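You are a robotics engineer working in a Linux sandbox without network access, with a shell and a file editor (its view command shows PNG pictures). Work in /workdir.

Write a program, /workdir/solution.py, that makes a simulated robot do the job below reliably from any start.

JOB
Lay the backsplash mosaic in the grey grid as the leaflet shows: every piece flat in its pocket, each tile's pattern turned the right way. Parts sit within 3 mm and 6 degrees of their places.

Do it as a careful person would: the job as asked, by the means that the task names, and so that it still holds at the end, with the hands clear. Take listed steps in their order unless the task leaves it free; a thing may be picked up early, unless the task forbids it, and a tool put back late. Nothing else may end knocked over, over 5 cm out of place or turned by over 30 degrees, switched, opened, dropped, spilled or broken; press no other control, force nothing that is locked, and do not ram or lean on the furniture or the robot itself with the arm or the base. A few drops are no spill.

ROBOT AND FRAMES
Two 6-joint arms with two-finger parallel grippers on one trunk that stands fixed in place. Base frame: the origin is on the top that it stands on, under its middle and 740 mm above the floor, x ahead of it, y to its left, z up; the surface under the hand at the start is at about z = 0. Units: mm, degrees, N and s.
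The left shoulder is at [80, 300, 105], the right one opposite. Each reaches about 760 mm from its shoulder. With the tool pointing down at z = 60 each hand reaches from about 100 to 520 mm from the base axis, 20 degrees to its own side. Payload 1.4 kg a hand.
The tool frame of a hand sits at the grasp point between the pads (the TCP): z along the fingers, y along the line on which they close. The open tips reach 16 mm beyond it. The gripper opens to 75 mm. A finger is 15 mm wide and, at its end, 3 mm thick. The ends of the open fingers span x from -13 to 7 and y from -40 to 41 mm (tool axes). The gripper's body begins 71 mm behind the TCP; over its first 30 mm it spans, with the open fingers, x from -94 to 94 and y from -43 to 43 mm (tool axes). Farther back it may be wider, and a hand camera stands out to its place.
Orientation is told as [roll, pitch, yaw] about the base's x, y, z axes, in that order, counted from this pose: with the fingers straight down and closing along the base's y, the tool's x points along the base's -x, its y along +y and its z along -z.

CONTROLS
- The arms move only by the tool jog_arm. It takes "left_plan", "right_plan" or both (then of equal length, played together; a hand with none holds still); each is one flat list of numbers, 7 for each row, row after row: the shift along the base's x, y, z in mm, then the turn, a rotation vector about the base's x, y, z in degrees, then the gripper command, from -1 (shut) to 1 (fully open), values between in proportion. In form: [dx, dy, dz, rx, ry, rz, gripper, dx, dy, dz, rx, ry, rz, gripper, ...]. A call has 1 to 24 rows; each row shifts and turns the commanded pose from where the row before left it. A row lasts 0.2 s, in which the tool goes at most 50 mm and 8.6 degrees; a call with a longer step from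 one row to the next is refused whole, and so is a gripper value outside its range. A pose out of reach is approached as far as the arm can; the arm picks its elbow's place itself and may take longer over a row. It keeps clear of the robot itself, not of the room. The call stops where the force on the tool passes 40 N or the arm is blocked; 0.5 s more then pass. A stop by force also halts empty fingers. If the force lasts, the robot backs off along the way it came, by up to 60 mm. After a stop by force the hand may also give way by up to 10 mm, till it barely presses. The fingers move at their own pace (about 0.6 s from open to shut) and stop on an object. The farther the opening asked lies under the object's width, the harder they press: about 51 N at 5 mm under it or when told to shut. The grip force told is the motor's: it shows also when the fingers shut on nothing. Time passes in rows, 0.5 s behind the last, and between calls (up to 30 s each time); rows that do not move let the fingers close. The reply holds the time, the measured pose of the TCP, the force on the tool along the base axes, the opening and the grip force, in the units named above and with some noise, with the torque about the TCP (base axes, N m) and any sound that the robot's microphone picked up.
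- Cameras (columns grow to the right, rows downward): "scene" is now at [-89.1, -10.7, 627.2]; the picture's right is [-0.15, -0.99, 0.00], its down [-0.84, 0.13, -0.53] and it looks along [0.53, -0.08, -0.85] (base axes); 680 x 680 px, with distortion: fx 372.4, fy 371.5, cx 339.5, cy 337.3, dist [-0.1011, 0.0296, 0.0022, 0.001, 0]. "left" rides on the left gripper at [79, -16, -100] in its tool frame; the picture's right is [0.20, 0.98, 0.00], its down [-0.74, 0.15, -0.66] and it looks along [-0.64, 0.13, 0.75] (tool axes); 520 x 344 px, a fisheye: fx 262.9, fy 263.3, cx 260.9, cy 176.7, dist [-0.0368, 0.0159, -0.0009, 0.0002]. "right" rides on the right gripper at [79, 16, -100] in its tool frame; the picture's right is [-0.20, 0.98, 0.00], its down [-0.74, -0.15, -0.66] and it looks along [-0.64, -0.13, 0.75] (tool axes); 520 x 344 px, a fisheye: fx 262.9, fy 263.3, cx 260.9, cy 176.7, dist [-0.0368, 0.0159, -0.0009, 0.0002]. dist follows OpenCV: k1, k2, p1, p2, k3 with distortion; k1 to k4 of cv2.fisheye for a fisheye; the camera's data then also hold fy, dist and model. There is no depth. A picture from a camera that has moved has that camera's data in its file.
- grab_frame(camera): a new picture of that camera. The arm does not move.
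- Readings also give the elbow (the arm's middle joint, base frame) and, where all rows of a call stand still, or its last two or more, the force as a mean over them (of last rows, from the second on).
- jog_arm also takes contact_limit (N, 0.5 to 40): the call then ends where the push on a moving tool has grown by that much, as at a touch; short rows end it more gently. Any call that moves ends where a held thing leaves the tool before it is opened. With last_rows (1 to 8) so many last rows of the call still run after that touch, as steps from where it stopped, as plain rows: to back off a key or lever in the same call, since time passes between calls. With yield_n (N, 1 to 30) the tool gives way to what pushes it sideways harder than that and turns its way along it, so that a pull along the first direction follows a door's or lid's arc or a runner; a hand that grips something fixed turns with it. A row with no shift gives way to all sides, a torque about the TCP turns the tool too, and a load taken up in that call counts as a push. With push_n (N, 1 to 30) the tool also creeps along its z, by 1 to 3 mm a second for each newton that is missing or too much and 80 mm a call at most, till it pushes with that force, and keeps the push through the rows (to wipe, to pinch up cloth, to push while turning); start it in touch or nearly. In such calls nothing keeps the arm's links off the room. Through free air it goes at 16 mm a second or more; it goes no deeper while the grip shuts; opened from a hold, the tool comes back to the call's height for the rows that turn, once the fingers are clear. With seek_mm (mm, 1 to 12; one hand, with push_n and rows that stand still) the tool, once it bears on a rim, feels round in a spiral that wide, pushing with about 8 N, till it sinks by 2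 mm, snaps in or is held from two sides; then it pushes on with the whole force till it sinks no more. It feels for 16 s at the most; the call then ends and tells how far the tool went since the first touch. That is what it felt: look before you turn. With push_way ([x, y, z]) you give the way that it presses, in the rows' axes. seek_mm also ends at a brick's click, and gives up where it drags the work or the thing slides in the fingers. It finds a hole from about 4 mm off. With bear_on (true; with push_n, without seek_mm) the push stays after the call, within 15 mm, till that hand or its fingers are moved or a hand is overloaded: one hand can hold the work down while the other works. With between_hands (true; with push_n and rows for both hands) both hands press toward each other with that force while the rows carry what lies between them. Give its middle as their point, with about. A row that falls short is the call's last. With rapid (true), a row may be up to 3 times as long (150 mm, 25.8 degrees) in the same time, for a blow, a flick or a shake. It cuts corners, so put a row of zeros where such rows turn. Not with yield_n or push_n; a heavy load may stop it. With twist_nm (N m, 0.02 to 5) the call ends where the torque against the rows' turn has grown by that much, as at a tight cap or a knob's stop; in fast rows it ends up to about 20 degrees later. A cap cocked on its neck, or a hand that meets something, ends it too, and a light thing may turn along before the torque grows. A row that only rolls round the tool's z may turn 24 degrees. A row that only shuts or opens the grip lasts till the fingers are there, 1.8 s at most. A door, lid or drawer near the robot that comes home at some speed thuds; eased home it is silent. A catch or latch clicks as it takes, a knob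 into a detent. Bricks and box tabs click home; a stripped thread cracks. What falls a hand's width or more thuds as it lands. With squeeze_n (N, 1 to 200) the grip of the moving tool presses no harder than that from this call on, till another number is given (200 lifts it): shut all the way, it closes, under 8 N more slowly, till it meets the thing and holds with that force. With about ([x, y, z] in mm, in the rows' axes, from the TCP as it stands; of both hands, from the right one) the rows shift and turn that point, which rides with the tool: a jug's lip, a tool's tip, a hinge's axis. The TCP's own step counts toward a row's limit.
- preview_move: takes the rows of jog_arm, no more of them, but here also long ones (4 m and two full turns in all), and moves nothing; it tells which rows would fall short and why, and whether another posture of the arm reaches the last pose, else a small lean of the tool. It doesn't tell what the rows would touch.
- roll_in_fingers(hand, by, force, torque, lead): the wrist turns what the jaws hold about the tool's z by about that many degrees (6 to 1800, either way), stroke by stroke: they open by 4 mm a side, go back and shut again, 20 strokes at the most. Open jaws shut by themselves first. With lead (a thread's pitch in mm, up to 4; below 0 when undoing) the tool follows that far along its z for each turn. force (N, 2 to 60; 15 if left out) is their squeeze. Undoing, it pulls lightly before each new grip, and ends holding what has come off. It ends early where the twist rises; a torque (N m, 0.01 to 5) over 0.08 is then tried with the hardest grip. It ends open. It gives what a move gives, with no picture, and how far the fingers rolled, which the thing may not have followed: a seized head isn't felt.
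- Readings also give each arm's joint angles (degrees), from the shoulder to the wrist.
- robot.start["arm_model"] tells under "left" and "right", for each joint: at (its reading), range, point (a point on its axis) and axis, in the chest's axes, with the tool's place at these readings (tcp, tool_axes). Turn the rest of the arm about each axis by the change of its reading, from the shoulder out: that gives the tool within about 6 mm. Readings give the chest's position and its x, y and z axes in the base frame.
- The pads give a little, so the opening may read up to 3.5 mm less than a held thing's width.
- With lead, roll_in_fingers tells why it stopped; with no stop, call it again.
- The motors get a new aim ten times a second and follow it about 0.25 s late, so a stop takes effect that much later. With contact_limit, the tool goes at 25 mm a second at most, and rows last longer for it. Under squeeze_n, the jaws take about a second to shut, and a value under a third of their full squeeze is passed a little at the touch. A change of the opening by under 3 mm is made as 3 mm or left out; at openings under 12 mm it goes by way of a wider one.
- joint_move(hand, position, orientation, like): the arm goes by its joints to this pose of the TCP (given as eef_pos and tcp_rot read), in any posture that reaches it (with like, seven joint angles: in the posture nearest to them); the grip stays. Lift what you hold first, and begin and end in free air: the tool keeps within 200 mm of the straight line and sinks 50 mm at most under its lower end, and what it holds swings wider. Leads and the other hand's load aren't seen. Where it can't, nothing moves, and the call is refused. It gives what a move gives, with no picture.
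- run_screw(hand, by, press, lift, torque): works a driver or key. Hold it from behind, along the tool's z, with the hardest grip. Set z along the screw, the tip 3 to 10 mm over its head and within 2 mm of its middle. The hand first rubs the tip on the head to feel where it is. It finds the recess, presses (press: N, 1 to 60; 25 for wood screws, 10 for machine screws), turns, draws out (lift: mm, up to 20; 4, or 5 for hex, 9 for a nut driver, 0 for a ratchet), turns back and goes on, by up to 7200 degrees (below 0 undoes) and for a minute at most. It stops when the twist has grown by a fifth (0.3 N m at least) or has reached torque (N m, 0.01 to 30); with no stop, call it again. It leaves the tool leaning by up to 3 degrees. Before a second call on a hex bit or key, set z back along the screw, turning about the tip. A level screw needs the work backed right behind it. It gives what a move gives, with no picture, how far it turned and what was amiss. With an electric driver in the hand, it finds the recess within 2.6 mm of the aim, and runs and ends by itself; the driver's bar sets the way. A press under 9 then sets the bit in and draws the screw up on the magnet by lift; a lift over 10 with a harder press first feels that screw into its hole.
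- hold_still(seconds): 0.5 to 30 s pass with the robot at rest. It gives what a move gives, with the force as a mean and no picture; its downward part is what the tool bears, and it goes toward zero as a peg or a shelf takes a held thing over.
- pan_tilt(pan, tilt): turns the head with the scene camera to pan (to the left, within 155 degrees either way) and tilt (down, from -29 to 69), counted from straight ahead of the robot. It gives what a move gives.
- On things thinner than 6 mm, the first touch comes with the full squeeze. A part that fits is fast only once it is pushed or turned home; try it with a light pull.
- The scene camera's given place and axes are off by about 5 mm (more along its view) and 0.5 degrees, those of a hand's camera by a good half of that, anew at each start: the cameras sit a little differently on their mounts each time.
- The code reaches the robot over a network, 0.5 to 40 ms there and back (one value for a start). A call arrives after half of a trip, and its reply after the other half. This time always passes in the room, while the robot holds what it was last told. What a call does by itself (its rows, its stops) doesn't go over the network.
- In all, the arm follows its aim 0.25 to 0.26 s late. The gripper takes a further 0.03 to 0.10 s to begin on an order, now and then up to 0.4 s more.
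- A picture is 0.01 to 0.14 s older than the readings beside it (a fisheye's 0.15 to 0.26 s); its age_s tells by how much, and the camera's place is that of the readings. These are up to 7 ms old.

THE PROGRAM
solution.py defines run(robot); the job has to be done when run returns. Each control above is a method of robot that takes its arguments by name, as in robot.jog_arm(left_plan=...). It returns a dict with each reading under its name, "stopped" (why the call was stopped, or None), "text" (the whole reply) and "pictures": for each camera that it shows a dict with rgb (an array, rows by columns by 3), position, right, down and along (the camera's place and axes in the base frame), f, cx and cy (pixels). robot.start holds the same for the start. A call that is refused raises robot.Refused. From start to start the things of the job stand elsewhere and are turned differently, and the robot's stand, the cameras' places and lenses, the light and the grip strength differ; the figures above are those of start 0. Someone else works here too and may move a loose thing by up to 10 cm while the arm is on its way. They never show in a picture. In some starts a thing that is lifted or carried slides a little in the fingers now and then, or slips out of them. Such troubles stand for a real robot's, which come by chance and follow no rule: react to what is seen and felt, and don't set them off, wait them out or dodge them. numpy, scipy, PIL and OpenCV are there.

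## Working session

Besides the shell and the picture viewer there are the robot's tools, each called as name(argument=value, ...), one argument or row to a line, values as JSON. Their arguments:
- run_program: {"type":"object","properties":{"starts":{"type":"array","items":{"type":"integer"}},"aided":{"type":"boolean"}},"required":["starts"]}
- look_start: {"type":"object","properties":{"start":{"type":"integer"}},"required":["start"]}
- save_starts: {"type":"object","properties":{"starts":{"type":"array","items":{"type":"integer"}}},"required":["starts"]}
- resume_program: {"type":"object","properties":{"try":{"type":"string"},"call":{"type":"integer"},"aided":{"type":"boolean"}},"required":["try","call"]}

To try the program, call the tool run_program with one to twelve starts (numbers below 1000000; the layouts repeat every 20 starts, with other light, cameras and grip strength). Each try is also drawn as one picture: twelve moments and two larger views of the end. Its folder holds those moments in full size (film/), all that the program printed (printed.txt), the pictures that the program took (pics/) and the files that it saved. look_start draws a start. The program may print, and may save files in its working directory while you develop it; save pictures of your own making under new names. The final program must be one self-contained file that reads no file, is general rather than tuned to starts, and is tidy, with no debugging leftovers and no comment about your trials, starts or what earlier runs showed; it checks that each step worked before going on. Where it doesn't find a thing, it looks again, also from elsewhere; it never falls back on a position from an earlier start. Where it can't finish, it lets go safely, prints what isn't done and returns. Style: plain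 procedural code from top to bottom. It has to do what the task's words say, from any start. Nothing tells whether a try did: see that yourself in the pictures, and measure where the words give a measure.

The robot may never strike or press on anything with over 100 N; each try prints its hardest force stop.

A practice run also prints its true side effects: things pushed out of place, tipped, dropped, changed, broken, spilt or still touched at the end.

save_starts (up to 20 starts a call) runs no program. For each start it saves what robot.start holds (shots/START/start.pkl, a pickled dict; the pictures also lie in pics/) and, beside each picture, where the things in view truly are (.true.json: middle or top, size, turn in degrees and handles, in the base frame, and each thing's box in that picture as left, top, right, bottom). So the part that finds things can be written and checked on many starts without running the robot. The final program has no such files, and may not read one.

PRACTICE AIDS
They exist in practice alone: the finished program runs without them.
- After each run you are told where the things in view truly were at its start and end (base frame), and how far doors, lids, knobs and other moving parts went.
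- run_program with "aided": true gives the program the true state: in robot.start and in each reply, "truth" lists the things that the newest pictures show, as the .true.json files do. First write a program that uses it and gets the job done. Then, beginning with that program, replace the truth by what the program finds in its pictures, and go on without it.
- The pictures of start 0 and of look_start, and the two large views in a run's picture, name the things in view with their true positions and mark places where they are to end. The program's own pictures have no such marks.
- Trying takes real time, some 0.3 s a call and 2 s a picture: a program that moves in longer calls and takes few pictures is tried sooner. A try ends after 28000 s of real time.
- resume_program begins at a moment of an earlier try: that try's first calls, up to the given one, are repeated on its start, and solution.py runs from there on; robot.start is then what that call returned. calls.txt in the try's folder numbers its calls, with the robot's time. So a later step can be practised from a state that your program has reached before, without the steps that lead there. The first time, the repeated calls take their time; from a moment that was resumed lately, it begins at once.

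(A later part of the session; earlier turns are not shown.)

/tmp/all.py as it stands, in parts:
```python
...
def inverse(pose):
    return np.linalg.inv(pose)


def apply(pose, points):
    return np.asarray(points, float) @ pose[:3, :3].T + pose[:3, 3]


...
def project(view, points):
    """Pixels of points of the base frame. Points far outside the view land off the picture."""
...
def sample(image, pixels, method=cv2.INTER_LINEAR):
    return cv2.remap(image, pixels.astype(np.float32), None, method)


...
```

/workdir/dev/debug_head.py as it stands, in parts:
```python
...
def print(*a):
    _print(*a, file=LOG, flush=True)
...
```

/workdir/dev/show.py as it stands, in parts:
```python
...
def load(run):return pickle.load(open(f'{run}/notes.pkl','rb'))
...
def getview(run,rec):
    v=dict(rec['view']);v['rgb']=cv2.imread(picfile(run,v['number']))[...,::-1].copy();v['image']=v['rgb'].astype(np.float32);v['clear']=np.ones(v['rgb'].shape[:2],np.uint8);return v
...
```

```bash
cd /workdir && cat src/d_job.py; cat dev/build.py dev/lib.py dev/show.py; ls runs
```

```text
# ---------------------------------------------------------------- finding the pieces

def loose(job, kind=None):
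    return [t for t in job['things'][1:] if not t['pocket'] and kind in (None, t['kind'])]


def forget(job, pieces):
    job['things'] = [t for t in job['things'] if not any(t is piece for piece in pieces)]


def overlap(a, b):
    """The larger of the shares by which two pieces cover each other, seen from above."""
    def covered(one, other):
        points = np.mgrid[-0.4:0.5:0.2, -0.4:0.5:0.2, 0:1].reshape(3, -1).T * SIZE[one['kind']]
        points = apply(inverse(other['pose']) @ one['pose'], points)
        return np.mean((np.abs(points[:, :2]) < np.array(SIZE[other['kind']][:2]) / 2 + 3).all(1))

    return max(covered(a, b), covered(b, a))


def head_views(job):
    """Pictures of the head's camera: first as it stands, then turned to other sides."""
    for arm in job['arms']:
        park(job, arm)
    pan, tilt = job['robot'].start['head pan, tilt']
    for turn in (0, -25, 25):
        job['robot'].pan_tilt(pan=pan + turn, tilt=tilt)
        job['robot'].hold_still(seconds=0.5)
        job['shots'] = job.get('shots', 0) + 1  # DEBUG
        yield view_of(job['robot'].grab_frame(camera='scene')['pictures']['scene'])


def find_grid(job):
    for view in head_views(job):
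        for score, pose in search(view, 'grid', np.array([300, 0, FLOOR]), 300)[:1]:
            grid = dict(kind='grid', pose=pose, pocket=None)
            fit = align_things(view, [grid], [0], pose[:3, 3], spread(8, 8, 0.01, 0.01, 0.01, 3), (5, 3, 2))
            if score > 0.6 and fit:
                job['things'] = [dict(grid, pose=fit['motion'] @ pose)]
                return True
    return False


def missing(job, kind):
    return sum(p['kind'] == kind for p in job['pockets']) - sum(t['kind'] == kind for t in job['things'])


def survey(job):
    """Find the loose pieces anew with the head's camera."""
    forget(job, loose(job))
    for view in head_views(job):
        grid, found = job['things'][0]['pose'], []
        for kind in (kind for kind in SIZE if missing(job, kind)):
            top = (BOARD if kind == 'corner' else STAND) + SIZE[kind][2] - FLOOR
            for centre in ((x, y, top) for x in (-90, 90) for y in range(-475, 476, 190)):
                for score, pose in search(view, kind, apply(grid, centre), 95):
                    doubts = sum(k == kind and np.linalg.norm(p - pose[:2, 3]) < 15 for k, p in job['not there'])
                    found.append((score - 0.1 * doubts, dict(kind=kind, pose=pose, pocket=None)))
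        for score, piece in sorted(found, key=lambda match: -match[0]):
            if score > 0.6 and missing(job, piece['kind']) and all(overlap(piece, t) < 0.3 for t in job['things'][1:]):
                job['things'].append(piece)
                print('  survey', piece['kind'], round(score, 2), piece['pose'][:2, 3].round(), round(yaw_of(piece['pose'])))  if VERBOSE else 0  # DEBUG
        if not any(missing(job, kind) for kind in SIZE):
            break


def refine(job, view, piece, pose, covariance, reaches):
    """Align a piece on its edges from this pose on. Gives its pose and the share of its edges that were found."""
    things = [t for t in job['things'] if t is not piece] + [dict(piece, pose=pose)]
    fit = align_things(view, things, [len(things) - 1], pose[:3, 3], covariance, reaches)
    note(piece['kind'], view, fit, job)  # DEBUG
    return (fit['motion'] @ pose, fit['share']) if fit else (pose, 0)


def locate(job, view, piece):
    """Find a loose piece in a picture of the hand, at or near where it was last seen."""
    kind, was = piece['kind'], piece['pose']
    others = [t for t in job['things'][1:] if t is not piece]
    matches = [(score - 0.001 * np.linalg.norm(pose[:3, 3] - was[:3, 3]), pose)
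               for score, pose in search(view, kind, was[:3, 3], 110)
               if all(overlap(dict(piece, pose=pose), t) < 0.5 for t in others)]
    for score, pose in sorted(matches, key=lambda match: -match[0])[:2]:
        pose, share = refine(job, view, piece, pose, spread(5, 5, 3, 1, 1, 8), (10, 6, 4, 3, 2))
        print('   locate', kind, round(score, 2), round(share, 2), difference(pose, was))  # DEBUG
        if score > 0.5 and share > 0.55:
            piece['pose'] = pose
            return True
    return False


# ---------------------------------------------------------------- choosing piece, arm and grip

def grip_of(kind, yaw, lean):
    """The tool's pose in a piece's frame. The tips take only its top, and a strip so that one end stays in view."""
    depth = (4.0 if kind in TILES else 5.5) - 3.2 * abs(np.sin(np.radians(lean)))
    along = SIZE[kind][0] / 2 - 55 if kind in STRIPS else 0
    return pointing_down(apply(level_pose((0, 0, -depth), yaw), (along, 0, 0)), yaw, lean) @ pose_of(-np.array(TIP))


def finger_room(tool, narrow, wide, things):
    """The least height of the fingers above these things while they move between two openings."""
    points = [(x, side * (gap / 2 + out), z) for side in (-1, 1) for gap in np.linspace(narrow, wide, 4)
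              for back, thick, z in ((-8, 4.5, 16), (-15, 6, 6)) for x in np.linspace(back, 7, 5) for out in (1, thick)]
    points = apply(tool, points)
    return np.min(points[:, 2] - heights_under(points, things))


def approach_opening(job, piece, tool):
    """The opening with which the fingers pass down beside a piece, or None if others stand too close."""
    width, others = SIZE[piece['kind']][1], [t for t in job['things'] if t is not piece]
    return next((width + air for air in (14, 8, 4) if finger_room(tool, width, width + air + 2, others) > 0), None)


def release_height(job, piece, tool):
    """How far above this pose the tool has to stay for its fingers to open clear of the neighbours."""
    width, others = SIZE[piece['kind']][1], [t for t in job['things'] if t is not piece]
    return max(0.8, 0.8 - finger_room(tool, width, width + 8, others))


def grip_costs(job, arms, thing, picking):
    """The cost of each grip (arm, lean, yaw) on a loose piece, or on one in its pocket."""
    costs = {}
    for yaw in (0, 180) if thing['kind'] in STRIPS else (0, 90, 180, 270):
        for lean in (0, -7, 7, -14, 14, -22, 22):
            tool = thing['pose'] @ grip_of(thing['kind'], yaw, lean)
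            if picking:
                opening = approach_opening(job, thing, tool)
                extra = np.inf if opening is None else 0.5 * (SIZE[thing['kind']][1] + 14 - opening)
            else:
                extra = 0.3 * release_height(job, thing, tool)
            for arm in arms:
                cost = extra + (lean / 10) ** 2
                for height in (0, HOVER):
                    cost += strain(job, arm, raised(tool, height)) if cost < np.inf else 0
                if cost < np.inf:
                    costs[arm['name'], lean, yaw] = cost
    return costs


def plans_for(job, pocket):
    """Ways to fill a pocket, best first, with the piece that suits it when all of its kind are shared out."""
    kind, arms = pocket['kind'], [arm for arm in job['arms'] if arm['ready']]
    pieces = loose(job, kind)
    pockets = [pocket] + [p for p in job['pockets'] if p['kind'] == kind and not p['piece'] and p is not pocket]
    picks = [grip_costs(job, arms, piece, True) for piece in pieces]
    drops = [grip_costs(job, arms, p, False) for p in pockets]

    def pairings(pick, drop):
        return sorted((a + b, name, lean, yaw, turned - yaw) for (name, lean, yaw), a in pick.items()
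                      for (name2, lean2, turned), b in drop.items()
                      if (name, lean) == (name2, lean2) and (turned - yaw) % SYMMETRY[kind] == 0)

    table = [[pairings(pick, drop) for pick in picks] for drop in drops]
    costs = np.array([[min(ways[0][0], 200) if ways else 300 for ways in row] for row in table])
    plans = []
    for index, piece in enumerate(pieces):
        others = np.delete(costs[1:], index, axis=1)
        later = others[linear_sum_assignment(others)].sum() + 5 * piece.get('failures', 0)
        plans += [dict(cost=cost + later, piece=piece, arm=next(a for a in arms if a['name'] == name),
                       grip=grip_of(kind, yaw, lean), target=pocket['pose'] @ level_pose((0, 0, 0), turn),
                       tag=(name, lean, yaw, turn, round(cost, 1)),  # DEBUG
                       ) for cost, name, lean, yaw, turn in table[0][index][:6]]
    return sorted(plans, key=lambda plan: plan['cost'])


def allowed(job, plan):
    """Ask the robot whether it can stand at the plan's poses without meeting itself."""
    arm = plan['arm']
    for other in job['arms']:
        if other is not arm:
            park(job, other)
    for pose in (plan['piece']['pose'] @ plan['grip'], plan['target'] @ plan['grip']):
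        above, down = solve(arm, raised(pose, HOVER)), solve(arm, pose)
        keys = list(np.linspace(arm['aim'], above, 13)[1:]) + [down]
        text = job['robot'].preview_move(**{arm['name'] + '_plan': sum(rows_through(arm, keys), [])})['text']
        if 'fall short' in text:
            print('   preview', plan['tag'], text[:300])  # DEBUG
            return False
    return True


# ---------------------------------------------------------------- handling a piece

def holds(arm, piece):
    return abs(arm['gap'] + 1.5 - SIZE[piece['kind']][1]) < 4


def see_in_hand(job, arm, view):
    """Measure how the held piece sits between the fingers. False if it is gone or can't be made out."""
    piece, tool = arm['held'], tool_pose(arm)
    if not holds(arm, piece):
        return False
    axes = np.kron(np.eye(2), tool[:3, :3])
    covariance = axes @ spread(1.5, 0.4, 0.8, 1, 2, 0.7) @ axes.T
    pose, share = refine(job, view, piece, tool @ inverse(piece['taken']), covariance, (6, 4, 2, 2))
    print('   hand', round(share, 2), difference(inverse(tool) @ pose, inverse(piece['taken'])), 'gap', arm['gap'], 'F', arm['force'])  # DEBUG
    if share < 0.5:
        return False
    piece['pose'], piece['grip'] = pose, inverse(pose) @ tool
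    return True


def carry_pose(piece, tool):
    """This pose of the tool, raised or lowered so that its load passes over everything on the board."""
    return raised(tool, CARRY - apply(tool @ inverse(piece['grip']), corners_of(piece['kind']))[:, 2].min())


def pick(job, arm, piece, grip):
    """Take a piece and lift it. False if it wasn't where it was thought to be, or didn't come along."""
    was = piece['pose']
    rise(job, arm, was[2, 3] + HOVER - 5)
    if not move(job, arm, raised(was @ grip, HOVER), OPEN, 1):
        return False
    if not locate(job, look(job, arm), piece):
        job['not there'].append((piece['kind'], was[:2, 3]))
        forget(job, [piece])
        return False
    turn = wrapped(yaw_of(inverse(was) @ piece['pose']), SYMMETRY[piece['kind']])
    piece['pose'] = piece['pose'] @ level_pose((0, 0, 0), turn - yaw_of(inverse(was) @ piece['pose']))
    if np.linalg.norm(piece['pose'][:2, 3] - was[:2, 3]) > 20 or abs(turn) > 10:
        return False
    opening = approach_opening(job, piece, piece['pose'] @ grip)
    if opening is None or not move(job, arm, raised(piece['pose'] @ grip, 14), OPEN, 2):
        return False
    pose, share = refine(job, look(job, arm), piece, piece['pose'], spread(2, 2, 1, 0.7, 0.7, 2), (6, 4, 2, 2))
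    print('   close', round(share, 2), difference(pose, piece['pose']), pose[:3, 3], round(tilt_of(pose), 1))  # DEBUG
    if share < 0.5:
        return False
    piece['pose'] = pose
    arm['opening'] = opening
    if not settle(job, arm, pose @ grip, 0.6):
        return False
    set_fingers(job, arm, 0)
    if not holds(arm, piece):
        print('   empty', arm['gap'])  # DEBUG
        set_fingers(job, arm, opening)
        return False
    taken = inverse(pose) @ tool_pose(arm)
    # The pads centre and square the piece.
    askew = inverse(taken)
    squared = pose_of(turn=difference(askew, inverse(grip))[3:] * (0, 1, 0)) @ inverse(grip)
    squared[:3, 3] += difference(askew, inverse(grip))[:3] * (1, 0, 1)
    arm['held'], piece['grip'], piece['taken'] = piece, inverse(squared), inverse(squared)
    return move(job, arm, carry_pose(piece, tool_pose(arm)))


def miss_of(kind, pose, target):
    """How far a piece's lower corners lie from their places in the pocket: along it, across it and above it."""
    return apply(inverse(target) @ pose, corners_of(kind)) - corners_of(kind)


def play_of(kind):
    return np.array([1.4, 1.4] if kind in TILES else [1.4, 2.2] if kind in STRIPS else [2.2, 2.2])


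def place(job, arm, target):
    """Lower the held piece into its pocket, steering by the camera, and let go. False if it was lost on the way."""
    piece = arm['held']
    kind = piece['kind']
    target = target @ pose_of(OFFSETS.pop(0)) if OFFSETS else target  # DEBUG
    if not move(job, arm, carry_pose(piece, target @ piece['grip']), rest=1):
        return False
    if not see_in_hand(job, arm, look(job, arm, (8, 5, 3, 2))):
        return False
    over = 19 if kind == 'corner' else 14
    if not (move(job, arm, raised(target @ piece['grip'], over), rest=2) and see_in_hand(job, arm, look(job, arm))):
        return False
    for attempt in range(6):
        lowest = release_height(job, piece, target @ piece['grip'])
        if not settle(job, arm, raised(target @ piece['grip'], max(4, lowest))):
            return False
        view = look(job, arm)
        if not see_in_hand(job, arm, view):
            return False
        miss = miss_of(kind, piece['pose'], target)
        print('   servo', view['located'], miss[:, :2].mean(0), np.abs(miss[:, :2]).max(0), miss[:, 2], round(lowest, 1))  # DEBUG
        if (np.abs(miss[:, :2]) / play_of(kind)).max() < 0.55 * (1 + 0.1 * attempt):
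            break
    arm['held'] = None
    set_fingers(job, arm, SIZE[kind][1] + 6)
    return True


def inspect(job, arm, piece, target):
    """Look at a piece that was let go in its pocket. True if it lies flat there."""
    move(job, arm, raised(tool_pose(arm), 10))
    move(job, arm, raised(tool_pose(arm), 12), OPEN, 2)
    piece['pose'] = target
    pose, share = refine(job, look(job, arm), piece, target, spread(2, 2, 1.5, 2, 2, 2), (8, 5, 3, 2, 2))
    miss = miss_of(piece['kind'], pose, target)
    print('   SEAT', round(share, 2), difference(pose, target), miss[:, 2])  # DEBUG
    piece['pose'] = pose
    return True


def fill(job, pocket):
    """One attempt to fill a pocket."""
    if not loose(job, pocket['kind']) or missing(job, pocket['kind']):
        survey(job)
    plan = next((plan for plan in plans_for(job, pocket)[:12] if allowed(job, plan)), None)
    if plan is None:
        return False
    arm, piece = plan['arm'], plan['piece']
    print(pocket['name'], plan['tag'], piece['pose'][:2, 3].round())  # DEBUG
    if pick(job, arm, piece, plan['grip']) and place(job, arm, plan['target']):
        if inspect(job, arm, piece, plan['target']):
            piece['pocket'], pocket['piece'] = pocket, piece
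            return True
    piece['failures'] = piece.get('failures', 0) + 1
    if arm['held']:
        print('LOST', arm['gap'])  # DEBUG
        raise SystemExit
    return False


HOVER, CARRY = 45, 47


def run(robot):
    job = {'robot': robot, 'arms': [make_arm(robot.start, name) for name in ('left', 'right')], 'not there': [],
           'things': [dict(kind='grid', pose=pose_of((1000, 0, 0)))]}
    if not find_grid(job):
        print('Not done: the grid was not found.')
        return
    grid = job['things'][0]['pose']
    print('grid', grid[:3, 3], yaw_of(grid))  # DEBUG
    job['pockets'] = [dict(kind=kind, name=f'{kind} piece at ({x}, {y})', piece=None,
                           pose=grid @ level_pose((x, y, SIZE[kind][2]), yaw))
                      for step in STEPS for kind, x, y, yaw in step]
    survey(job)
    for arm in job['arms']:
        arm['ready'] = calibrate(job, arm)
        park(job, arm)
    for pocket in job['pockets'][:LIMIT]:
        for _ in range(4):
            if fill(job, pocket):
                break
    for arm in job['arms']:
        park(job, arm)
import glob,sys,re
src=''.join(open(f).read() for f in sorted(glob.glob('/workdir/src/[a-y]_*.py')))
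if sys.argv[1]=='clean':
    src=''.join(l for l in src.splitlines(True) if '# DEBUG' not in l)
else:
    src+=open('/workdir/dev/debug_head.py').read()+'VERBOSE=0\nLIMIT=20\nOFFSETS=[]\n'+'\n'.join(sys.argv[2:])+'\n'
compile(src,'x','exec');open('/workdir/solution.py','w').write(src)
import glob,pickle,time,sys
def note(*a,**k):pass
_src=''.join(open(f).read() for f in sorted(glob.glob('/workdir/src/[a-y]_*.py')))
exec(compile(_src,'/tmp/all.py','exec'));open('/tmp/all.py','w').write(_src)
np.set_printoptions(precision=2,suppress=True,linewidth=170)
def overlay(view,fits,sc=2):
    im=cv2.resize(view['rgb'],None,fx=sc,fy=sc,interpolation=cv2.INTER_CUBIC)
    for f in fits:
        if not f:continue
        e=f['edges']
        for uv,n,o,r,st in zip(e['pixels'],e['normal'],e['offset'],e['rest'],e['strength']):
            q=(uv+n*(o-r)+0.5)*sc-0.5
            cv2.circle(im,tuple(np.round(q*16).astype(int).tolist()),14,(0,255,0) if abs(r)<0.5 and st>0 else (255,255,0) if abs(r)<1 and st>0 else (255,0,0),-1,cv2.LINE_AA,4)
    return im
import sys;sys.path.insert(0,'dev')
from lib import *
def load(run):return pickle.load(open(f'{run}/notes.pkl','rb'))
def picfile(run,n):
    return sorted(f for f in glob.glob(f'{run}/pics/*.png') if not f.split('/')[-1].startswith('000'))[n-1]
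def getview(run,rec):
    v=dict(rec['view']);v['rgb']=cv2.imread(picfile(run,v['number']))[...,::-1].copy();v['image']=v['rgb'].astype(np.float32);v['clear']=np.ones(v['rgb'].shape[:2],np.uint8);return v
if __name__=='__main__':
    run=sys.argv[1];N=load(run);sc=float(sys.argv[2]);ims=[]
    for a in sys.argv[3:]:
        n=int(a.rstrip('r'));R=[r for r in N if r['view'].get('number')==n]
        rgb=cv2.imread(picfile(run,n))[...,::-1].copy()
        im=overlay(dict(rgb=rgb),[] if a.endswith('r') else [r['fit'] for r in R],sc)
        if rgb.shape[0]==344:im=im[:int(250*sc)]
        cv2.putText(im,a,(5,20),0,0.7,(255,0,255),2);ims.append(im)
    c=1 if len(ims)==1 or sc>1.7 else 2 if sc>1 or len(ims)<5 else 3
    while len(ims)%c:ims.append(ims[0]*0)
    cv2.imwrite('pics/a.png',np.vstack([np.hstack(ims[i:i+c]) for i in range(0,len(ims),c)])[...,::-1])
002_start1
003_start0
004_start1
005_start0
005_start13
005_start9
006_start0
007_start0
008_start0
008_start2
```

```bash
cd /workdir && cat dev/debug_head.py; ls runs/008_start0 runs/008_start0/film; cat runs/008_start0/log.txt | head -80; ls runs/005_start0 | head; ls shots/0
```

```text
import pickle, time, traceback
np.set_printoptions(precision=2, suppress=True, linewidth=190)
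NOTES = []
def note(tag, view, fit, job=None, arm=None):
    rec = dict(tag=tag, view={k: v for k, v in view.items() if k not in ('rgb', 'image', 'clear')}, fit=fit)
    if job:
        rec['things'] = [dict(kind=t['kind'], pose=t['pose'], pocket=bool(t.get('pocket'))) for t in job['things']]
    if arm:
        rec['arm'] = {k: v for k, v in arm.items() if k in ('name', 'q', 'play', 'gap', 'mount', 'errors')}
    if fit:
        rec['fit'] = dict(fit, edges={k: v.astype(np.float32) for k, v in fit['edges'].items() if k in ('pixels', 'normal', 'offset', 'rest', 'strength', 'owner', 'trust')})
    NOTES.append(rec)
    if tag in ('grid', 'mount') and VERBOSE:
        print('     #%d' % view.get('number', -1), tag, fit and (round(float(fit['share']), 2), fit['count'], fit['x']))
_run = run
_print = print
LOG = open('log.txt', 'w')
def print(*a):
    _print(*a, file=LOG, flush=True)
def run(robot):
    t = time.time(); c = time.process_time()
    try:
        _run(robot)
    except SystemExit:
        pass
    except Exception:
        print(traceback.format_exc()); _print(traceback.format_exc()[-600:])
    _print('real', round(time.time() - t), 'cpu', round(time.process_time() - c))
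    pickle.dump(NOTES, open('notes.pkl', 'wb'))
runs/008_start0:
calls.txt
film
film.png
log.txt
notes.pkl
pics
printed.txt
solution.py

runs/008_start0/film:
00_0s.png
01_19s.png
02_55s.png
03_86s.png
04_114s.png
05_146s.png
06_174s.png
07_221s.png
08_278s.png
09_354s.png
10_442s.png
11_493s.png
grid [290.95 -61.12  16.  ] 0.21943861085131555
  survey blue 0.95 [187. 126.] -90
  survey blue 0.94 [ 187. -248.] -90
  survey yellow 0.92 [269. 126.] 0
  survey corner 0.92 [ 425. -181.] -30
  survey corner 0.91 [408. 230.] -30
  survey corner 0.91 [420. 126.] -75
  survey blue 0.9 [355. 126.] 90
  survey blue 0.89 [186. 206.] 180
  survey red 0.89 [356. 206.] 0
  survey yellow 0.89 [ 188. -326.] 180
  survey green 0.89 [ 271. -248.] 90
  survey red 0.88 [ 272. -328.] 90
  survey corner 0.87 [ 459. -338.] -15
  survey yellow 0.87 [ 356. -326.] 180
  survey green 0.86 [ 357. -248.] -90
  survey yellow 0.85 [268. 204.] -90
  survey short 0.72 [290. 278.] 0
  survey long 0.71 [289. 327.] 0
  survey short 0.7 [ 292. -397.] 0
  survey long 0.67 [456.   7.] -90
     #3 mount (0.96, 122, array([ 6.72, -2.27, -4.82,  0.13,  0.09, -0.05]))
     #3 grid (0.8, 227, array([  7.03,  -4.45, -13.49,  -2.68,  -1.19,  -1.38]))
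     #4 grid (0.81, 189, array([-15.51, -10.98,  14.06,  -0.14,  -0.62,  -0.56]))
     #5 grid (0.96, 250, array([ 3.98,  0.05,  0.93, -0.48, -0.46,  0.17]))
     #6 grid (0.89, 218, array([ 0.99,  0.99,  1.57, -0.23, -0.14,  0.17]))
     #7 grid (0.83, 193, array([ 4.04,  1.2 ,  0.62, -0.04, -0.4 , -0.58]))
     #8 grid (0.93, 193, array([-8.67, -2.36,  1.65,  0.82, -0.12,  0.54]))
calibrated left [0, 1, 2, 3, 4, 5] 6 [-6.73  2.28  4.8  -0.13 -0.09  0.05]
     #9 mount (0.96, 123, array([ 1.4 ,  1.12, -0.94,  0.03,  0.05,  0.  ]))
     #9 grid (0.96, 271, array([-3.41, -5.51, -0.96, -1.33, -0.38,  0.77]))
     #10 grid (0.96, 241, array([ 0.09,  0.79,  0.47, -0.26,  0.14, -0.07]))
     #11 grid (0.96, 242, array([ 0.45, -0.48, -0.56,  0.26, -0.21, -0.08]))
     #12 grid (0.95, 220, array([-0.37,  0.49,  0.07, -0.02, -0.08,  0.03]))
     #13 grid (0.95, 233, array([-1.49,  0.57,  0.44,  0.1 ,  0.16,  0.14]))
     #14 grid (0.96, 233, array([ 0.61,  0.09, -0.36,  0.09,  0.12, -0.01]))
calibrated right [0, 1, 2, 3, 4, 5] 6 [-1.4  -1.12  0.94 -0.03 -0.05 -0.  ]
blue piece at (52, 78) ('left', 0, 180, 0, np.float64(1.5)) [355. 126.]
     #15 grid (0.96, 157, array([ 2.02,  1.92, -3.33,  0.48, -0.1 ,  0.49]))
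   locate blue 0.91 0.99 [-0.33  3.82  1.4   0.14  0.42 -1.75]
     #16 grid (0.97, 114, array([ 2.46,  1.44, -1.34,  0.09, -0.45,  0.11]))
   close 0.98 [ 0.96 -0.08 -0.18  0.27  0.27 -0.3 ] [355.21 129.96  30.22] 0.8
      settle [ 0.54 -0.14 -0.35  0.19 -0.1  -0.24] [0. 0. 0. 0. 0. 0.]
     #17 grid (0.65, 140, array([-1.69, -0.02,  0.19,  0.02,  0.06, -0.29]))
   hand 0.99 [ 0.47  0.12 -0.24 -0.7   0.35  0.38] gap 46.9 F [-2.2, 2.9, -1.8]
     #18 grid (0.68, 141, array([ 0.36,  0.71, -0.73,  0.7 , -0.16, -0.39]))
   hand 0.98 [ 0.46  0.13 -0.2  -0.57  0.66  0.38] gap 46.9 F [2.4, -1.5, -0.5]
      settle [ 0.82 -1.16 -6.56  0.12  0.15 -0.01] [ 0.05  0.08 -0.05 -0.01  0.13 -0.1 ]
      settle [ 0.98 -1.11 -5.65  0.22 -0.05  0.1 ] [ 0.07  0.56  0.11 -0.53  0.12 -0.09]
      settle [ 1.24 -1.2  -4.84  0.22 -0.15  0.3 ] [ 0.13  0.8   0.24 -0.8   0.25  0.02]
      settle [ 1.4  -0.73 -5.    0.22 -0.25  0.2 ] [ 0.19  0.8   0.32 -0.8   0.42  0.26]
     #19 grid (0.7, 148, array([-0.21,  0.29, -0.8 ,  0.42,  0.01, -0.15]))
   hand 0.97 [ 0.41  0.14 -0.31 -0.47  0.24  0.37] gap 46.9 F [1.5, 4.0, 23.7]
   servo True [ 1.18 -0.27] [1.22 0.32] [ 9.75 10.32  9.6  10.17] 0.8
      settle [ 2.14 -0.97 -4.64  0.17 -0.32  0.09] [ 0.23  0.8   0.51 -0.8   0.63  0.41]
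      settle [ 2.46 -0.66 -4.57  0.07 -0.32  0.08] [ 0.26  0.8   0.57 -0.8   0.8   0.47]
      settle [ 2.59 -0.63 -4.42  0.16 -0.31 -0.01] [ 0.22  0.8   0.68 -0.8   0.8   0.48]
      settle [ 2.75 -0.92 -4.19  0.15 -0.41 -0.02] [ 0.2   0.8   0.68 -0.8   0.8   0.44]
     #20 grid (0.65, 127, array([-1.59,  0.27, -1.35,  0.27,  0.06, -0.2 ]))
   hand 0.97 [ 0.41  0.14 -0.4  -0.51 -0.28  0.32] gap 46.9 F [1.9, 1.5, 26.4]
   servo True [ 1.24 -0.59] [1.33 0.68] [9.55 9.82 9.42 9.68] 0.8
      settle [ 1.77 -0.79 -4.74  0.4   0.07 -0.2 ] [ 0.2   0.8   0.66 -0.8   0.8   0.41]
      settle [ 1.77 -0.38 -5.42  0.42 -0.03 -0.2 ] [ 0.22  0.8   0.37 -0.8   0.8   0.31]
      settle [ 1.92 -0.19 -5.08  0.32 -0.14 -0.1 ] [ 0.24  0.8   0.26 -0.8   0.8   0.19]
      settle [ 1.97 -0.02 -5.41  0.33 -0.24 -0.11] [ 0.23  0.8   0.27 -0.8   0.8   0.11]
     #21 grid (0.69, 146, array([-0.29,  0.32, -0.77,  0.17, -0.01, -0.06]))
   hand 0.97 [ 0.41  0.15 -0.4  -0.54 -0.71  0.3 ] gap 46.9 F [1.4, 3.8, 26.1]
   servo True [1.86 0.38] [1.91 0.44] [ 9.96 10.29  9.81 10.15] 0.8
      settle [ 1.95  0.12 -5.54  0.6  -0.13 -0.12] [ 0.22  0.8   0.39 -0.8   0.8   0.03]
      settle [ 2.14  0.76 -6.01  0.61 -0.13 -0.02] [ 0.24  0.8   0.29 -0.8   0.8  -0.04]
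      settle [ 2.32  0.84 -5.9   0.61 -0.13 -0.02] [ 0.21  0.8   0.31 -0.8   0.8  -0.09]
      settle [ 2.21  0.64 -5.78  0.61 -0.13 -0.02] [ 0.17  0.8   0.3  -0.8   0.8  -0.17]
     #22 grid (0.68, 147, array([-0.31,  0.21, -0.42,  0.1 , -0.01, -0.06]))
   hand 0.98 [ 0.44  0.14 -0.42 -0.64 -0.96  0.31] gap 46.9 F [1.5, 2.8, 25.8]
   servo True [2.1 1. ] [2.1 1. ] [ 9.87 10.32  9.79 10.24] 0.8
      settle [ 1.99  0.85 -6.33  0.84 -0.11 -0.01] [ 0.14  0.8   0.27 -0.8   0.8  -0.22]
      settle [ 2.2   0.8  -6.32  0.74 -0.01  0.09] [ 0.15  0.8   0.19 -0.8   0.8  -0.23]
      settle [ 2.24  1.11 -6.56  0.55 -0.22  0.09] [ 0.11  0.8   0.09 -0.8   0.8  -0.23]
      settle [ 2.46  0.8  -6.01  0.54 -0.31  0.08] [ 0.05  0.8   0.3  -0.8   0.8  -0.25]
     #23 grid (0.7, 150, array([ 0.03,  0.24,  0.04,  0.04, -0.03, -0.02]))
calls.txt
film
film.png
log.pkl
pics
printed.txt
solution.py
pics
start.pkl
```

View /workdir/start0/pics/000_scene.png

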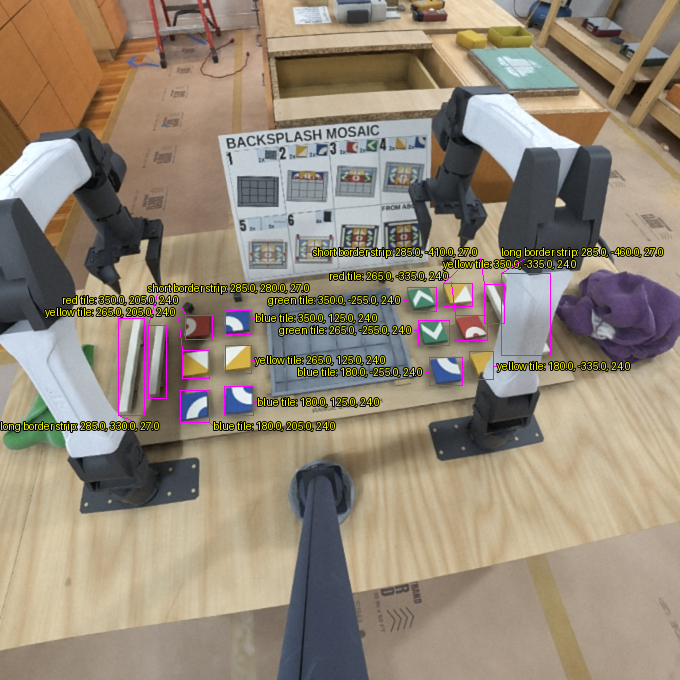

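```bash
cd /workdir && python3 dev/show.py runs/008_start0 1.5 3 4 5 8 17 9
```

```text
(no output)
```

View /workdir/pics/a.png

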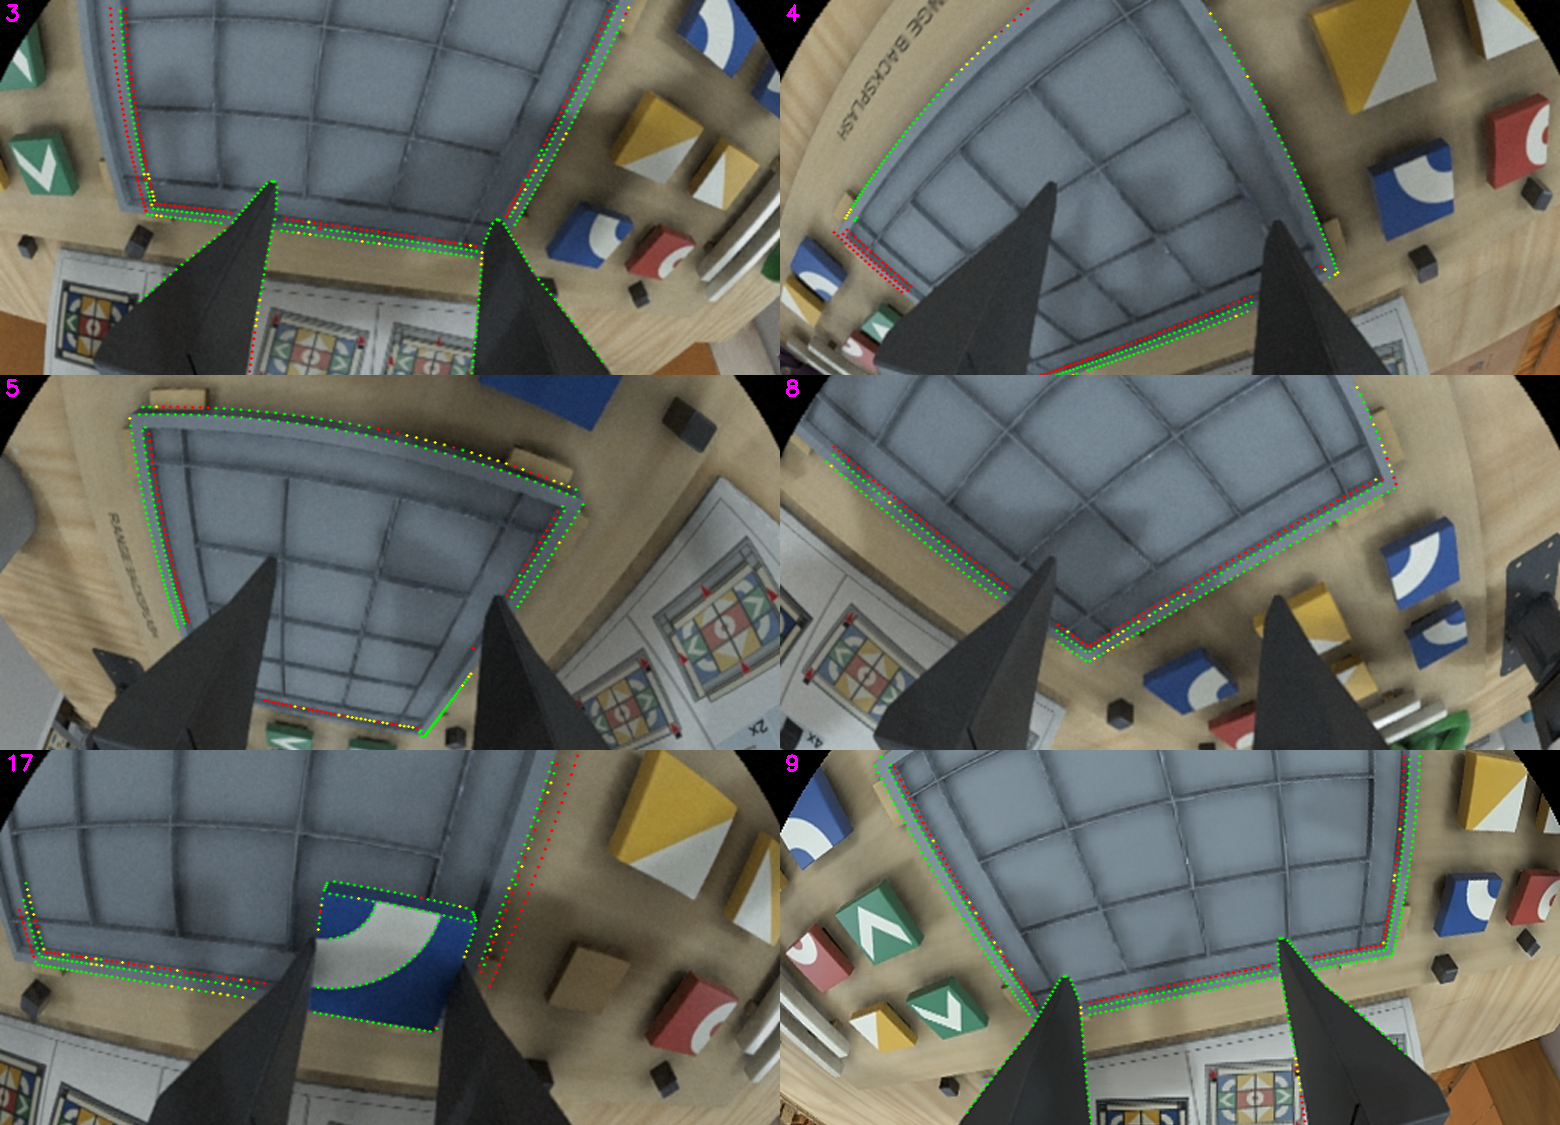

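```bash
cd /workdir && cat > dev/r1.py <<'E'
import sys;sys.path.insert(0,'dev')
from show import *
run=sys.argv[1];N=load(run)
for r in N:
    if r['tag']=='grid' and r['fit']:print(r['view']['number'],r['arm']['name'],round(r['fit']['share'],2),r['fit']['count'],end=' | ')
E
python3 dev/r1.py runs/006_start0; echo; python3 dev/r1.py runs/008_start2; echo; sed -n 1,48p dev/ba.py; ls runs/005_start0/pics | wc -l; python3 -c "
import pickle
b=pickle.load(open('dev/ba.pkl','rb'));print(type(b),len(b));
k=list(b)[:3] if isinstance(b,dict) else None;print(k)
"
```

```text
3 left 0.94 282 | 4 left 0.99 297 | 5 left 0.98 360 | 6 left 0.97 271 | 7 left 0.99 300 | 8 left 0.97 269 | 9 right 0.98 346 | 10 right 0.99 316 | 11 right 0.98 347 | 12 right 0.99 315 | 13 right 0.97 294 | 14 right 0.99 299 | 15 left 0.99 169 | 16 left 0.97 133 | 17 left 0.97 182 | 18 left 0.98 211 | 19 left 0.98 199 | 20 left 0.98 201 | 21 left 0.97 221 | 22 left 0.98 309 | 23 left 0.98 239 | 24 left 0.95 348 | 25 left 0.95 327 | 26 left 0.96 323 | 27 left 0.97 302 | 28 left 0.97 365 | 29 left 0.97 339 | 30 left 0.94 276 | 31 left 0.98 486 | 32 left 0.95 452 | 33 left 0.94 431 | 34 left 0.94 426 | 35 left 0.95 422 | 36 left 0.95 440 | 37 left 0.98 532 | 
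3 left 0.54 179 | 4 left 0.44 132 | 4 left 0.43 122 | 4 left 0.43 121 | 4 left 0.39 112 | 4 left 0.45 131 | 5 left 0.34 81 | 5 left 0.26 67 | 5 left 0.26 54 | 5 left 0.52 138 | 6 left 0.54 163 | 7 left 0.46 104 | 7 left 0.68 166 | 8 left 0.71 189 | 4 left 0.8 214 | 9 right 0.77 239 | 10 right 0.97 244 | 11 right 0.96 245 | 12 right 0.78 212 | 13 right 0.75 212 | 14 right 0.74 203 | 15 left 0.18 62 | 16 right 1.0 57 | 17 right 0.96 61 | 18 right 0.96 152 | 19 right 0.97 173 | 20 right 0.96 170 | 21 right 0.96 175 | 22 right 0.99 80 | 23 right 0.98 53 | 24 right 0.9 199 | 25 right 0.87 203 | 26 right 0.87 199 | 27 right 0.85 194 | 28 right 0.87 199 | 29 right 0.84 239 | 30 right 0.89 319 | 31 right 0.83 181 | 32 right 0.85 252 | 33 right 0.85 265 | 34 right 0.85 265 | 35 right 0.86 356 | 36 right 0.0 0 | 37 right 0.0 0 | 38 right 0.81 326 | 39 right 0.86 418 | 40 right 0.84 384 | 41 right 0.83 384 | 42 right 0.83 386 | 43 right 0.83 382 | 44 right 0.83 383 | 45 right 0.83 379 | 46 right 0.79 363 | 47 right 0.87 305 | 48 right 0.93 172 | 49 right 0.82 303 | 50 right 0.85 316 | 51 right 0.85 304 | 52 right 0.84 367 | 53 right 0.86 360 | 54 right 0.8 252 | 55 right 0.81 336 | 56 right 0.78 355 | 57 right 0.78 378 | 58 right 0.75 400 | 59 right 0.79 417 | 60 right 0.84 255 | 61 right 0.72 547 | 62 right 0.7 528 | 63 right 0.69 529 | 64 right 0.71 527 | 65 right 0.75 577 | 66 right 0.76 581 | 67 right 0.73 559 | 68 right 0.74 569 | 69 right 0.65 538 | 70 left 0.62 82 | 71 left 0.34 149 | 73 left 0.38 167 | 75 left 0.38 163 | 81 right 0.84 449 | 82 right 0.83 453 | 83 right 0.78 426 | 84 right 0.8 371 | 85 right 0.84 503 | 98 right 0.99 15 | 99 right 0.97 92 | 100 right 0.65 520 | 101 right 0.68 631 | 102 right 0.64 565 | 103 right 0.65 625 | 104 right 0.67 678 | 105 right 0.7 612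 | 106 right 0.68 651 | 107 right 0.7 585 | 
import sys;sys.path.insert(0,'dev')
from vis import *
res=pickle.load(open('dev/poses0.pkl','rb'))
logs={s:pickle.load(open(f'runs/005_start{s}/log.pkl','rb')) for s in(0,9,13)}
truth=logs[0][1];truth=truth['things'] if isinstance(truth,dict) else truth
G.update(tx=0.,ty=0.,tz=0.,tyaw=0.)
for i in range(16):G[f'yaw{i}']=0.
def scene():
    B=[dict(kind='tray',pose=frame(rot([0,0,np.radians(G['tyaw'])]),[285+G['tx'],-65+G['ty'],15+G['tz']]))]
    for i,t in enumerate(truth):
        k=t['name'].split()[0];c=np.array(t['centre'],float)
        if k in('long','short'):c[2]=26.5
        B.append(dict(kind=k,pose=frame(rot([0,0,np.radians(t['yaw']+G[f'yaw{i}'])]),c)))
    return B
def pts():
    return [app(b['pose'],edges(b['kind'])[0][:,:3]) for b in scene()]
names=[k for k in G if k not in('hb','rib','th')]
cams={k:frame(np.eye(3),[20,0,0])@C for k,(C,g) in res.items() if g>0.3}
for it in range(6):
    P0=pts();dP=[]
    for n in names:
        G[n]+=0.05;dP.append([(a-b)/0.05 for a,b in zip(pts(),P0)]);G[n]-=0.05
    H=np.eye(len(names))*1.;b=np.zeros(len(names));B=scene();stats={}
    for (s,k),C in cams.items():
        t,c,r,p=logs[s][2][k];mask=finger_mask(p,inv(read_pose(r,c))@cam_pose(p),75,12)
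        v=fit(p,C,B,range(len(B)),mask,C[:3,3],[10,10,10,4,4,4],[5,3,2] if it==0 else [2.5,2])
        C2=inv(v['D'])@C;cams[s,k]=C2;X=app(inv(v['D']),v['X']);Ci=inv(C2)
        uv=project(p,app(Ci,X))
        g=np.stack([((project(p,app(Ci,X+0.1*e))-uv)*v['nrm']).sum(1)/0.1 for e in np.eye(3)],1)
        A=np.c_[g,np.radians(np.cross(X-C2[:3,3],g))]
        Jp=np.zeros((len(X),len(names)))
        for bi in np.unique(v['B']):
            m=v['B']==bi
            Jp[m]=np.stack([(d[bi][v['I'][m]]*g[m]).sum(1) for d in dP],1)
            eid=edges(B[bi]['kind'])[1][v['I'][m]]
            cls=np.where(eid<12,eid//4,3) if bi else eid//4
            for cl in np.unique(cls):
                mm=(cls==cl)&(v['st'][m]>0)
                stats.setdefault((B[bi]['kind'],int(cl)),[]).append(np.c_[v['res'][m][mm],v['st'][m][mm]])
        w=v['w'];K=np.linalg.solve(A.T@(A*w[:,None])+1e-3*np.eye(6),(A*w[:,None]).T@Jp);Jr=Jp-A@K
        H+=Jr.T@(Jr*w[:,None]);b+=Jr.T@(w*v['res'])
    d=np.linalg.solve(H,b)
    for n,x in zip(names,d):G[n]+=x
    if it>3:print({n:round(float(G[n]),2) for n in names if not n.startswith('yaw')})
print(np.array([G[f'yaw{i}'] for i in range(16)]))
for k,vv in sorted(stats.items()):
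    a=np.vstack(vv);print(k,len(a),'mad',(1.48*np.median(np.abs(a[:,0]))).round(2),'>1',np.mean(np.abs(a[:,0])>1).round(2),'st',np.median(a[:,1]).round(0))
pickle.dump((G,cams,scene()),open('dev/ba.pkl','wb'))
180
<class 'tuple'> 3
None
```

```bash
cd /workdir && cat > dev/r2.py <<'E'
import sys;sys.path.insert(0,'dev')
from show import *
run='runs/008_start0';N=load(run)
ims=[]
for n in (9,11,12,13):
    r=[r for r in N if r['tag']=='grid' and r['view']['number']==n][0]
    v=getview(run,r);v['pose']=inverse(r['fit']['motion'])@v['pose'];G=r['things'][0]['pose']
    s=2.5;xs=np.arange(125,-125,-1/s);ys=np.arange(150,-150,-1/s)
    P=np.stack(np.broadcast_arrays(xs[:,None],ys[None],3.3),-1)
    im=sample(v['rgb'],project(v,apply(G,P)),cv2.INTER_CUBIC)
    im=np.clip((im.astype(float)-50)*2.2,0,255).astype(np.uint8)
    for x in(-78,-26,26,78):
        for y in(-104,-52,0,52,104):cv2.circle(im,(int((150-y)*s),int((125-x)*s)),1,(255,0,0),-1)
    e=apply(inverse(G),v['pose'][:3,3]);print(e);cv2.circle(im,(int((150-e[1])*s),int((125-e[0])*s)),5,(255,0,255),-1)
    ims.append(im)
cv2.imwrite('pics/a.png',np.vstack([np.hstack(ims[:2]),np.hstack(ims[2:])])[...,::-1])
E
python3 dev/r2.py
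```

```text
[-88.34   0.48 184.83]
[   7.09 -186.89  151.73]
[-41.18  -3.7  146.39]
[-123.46   -7.99  162.52]
```

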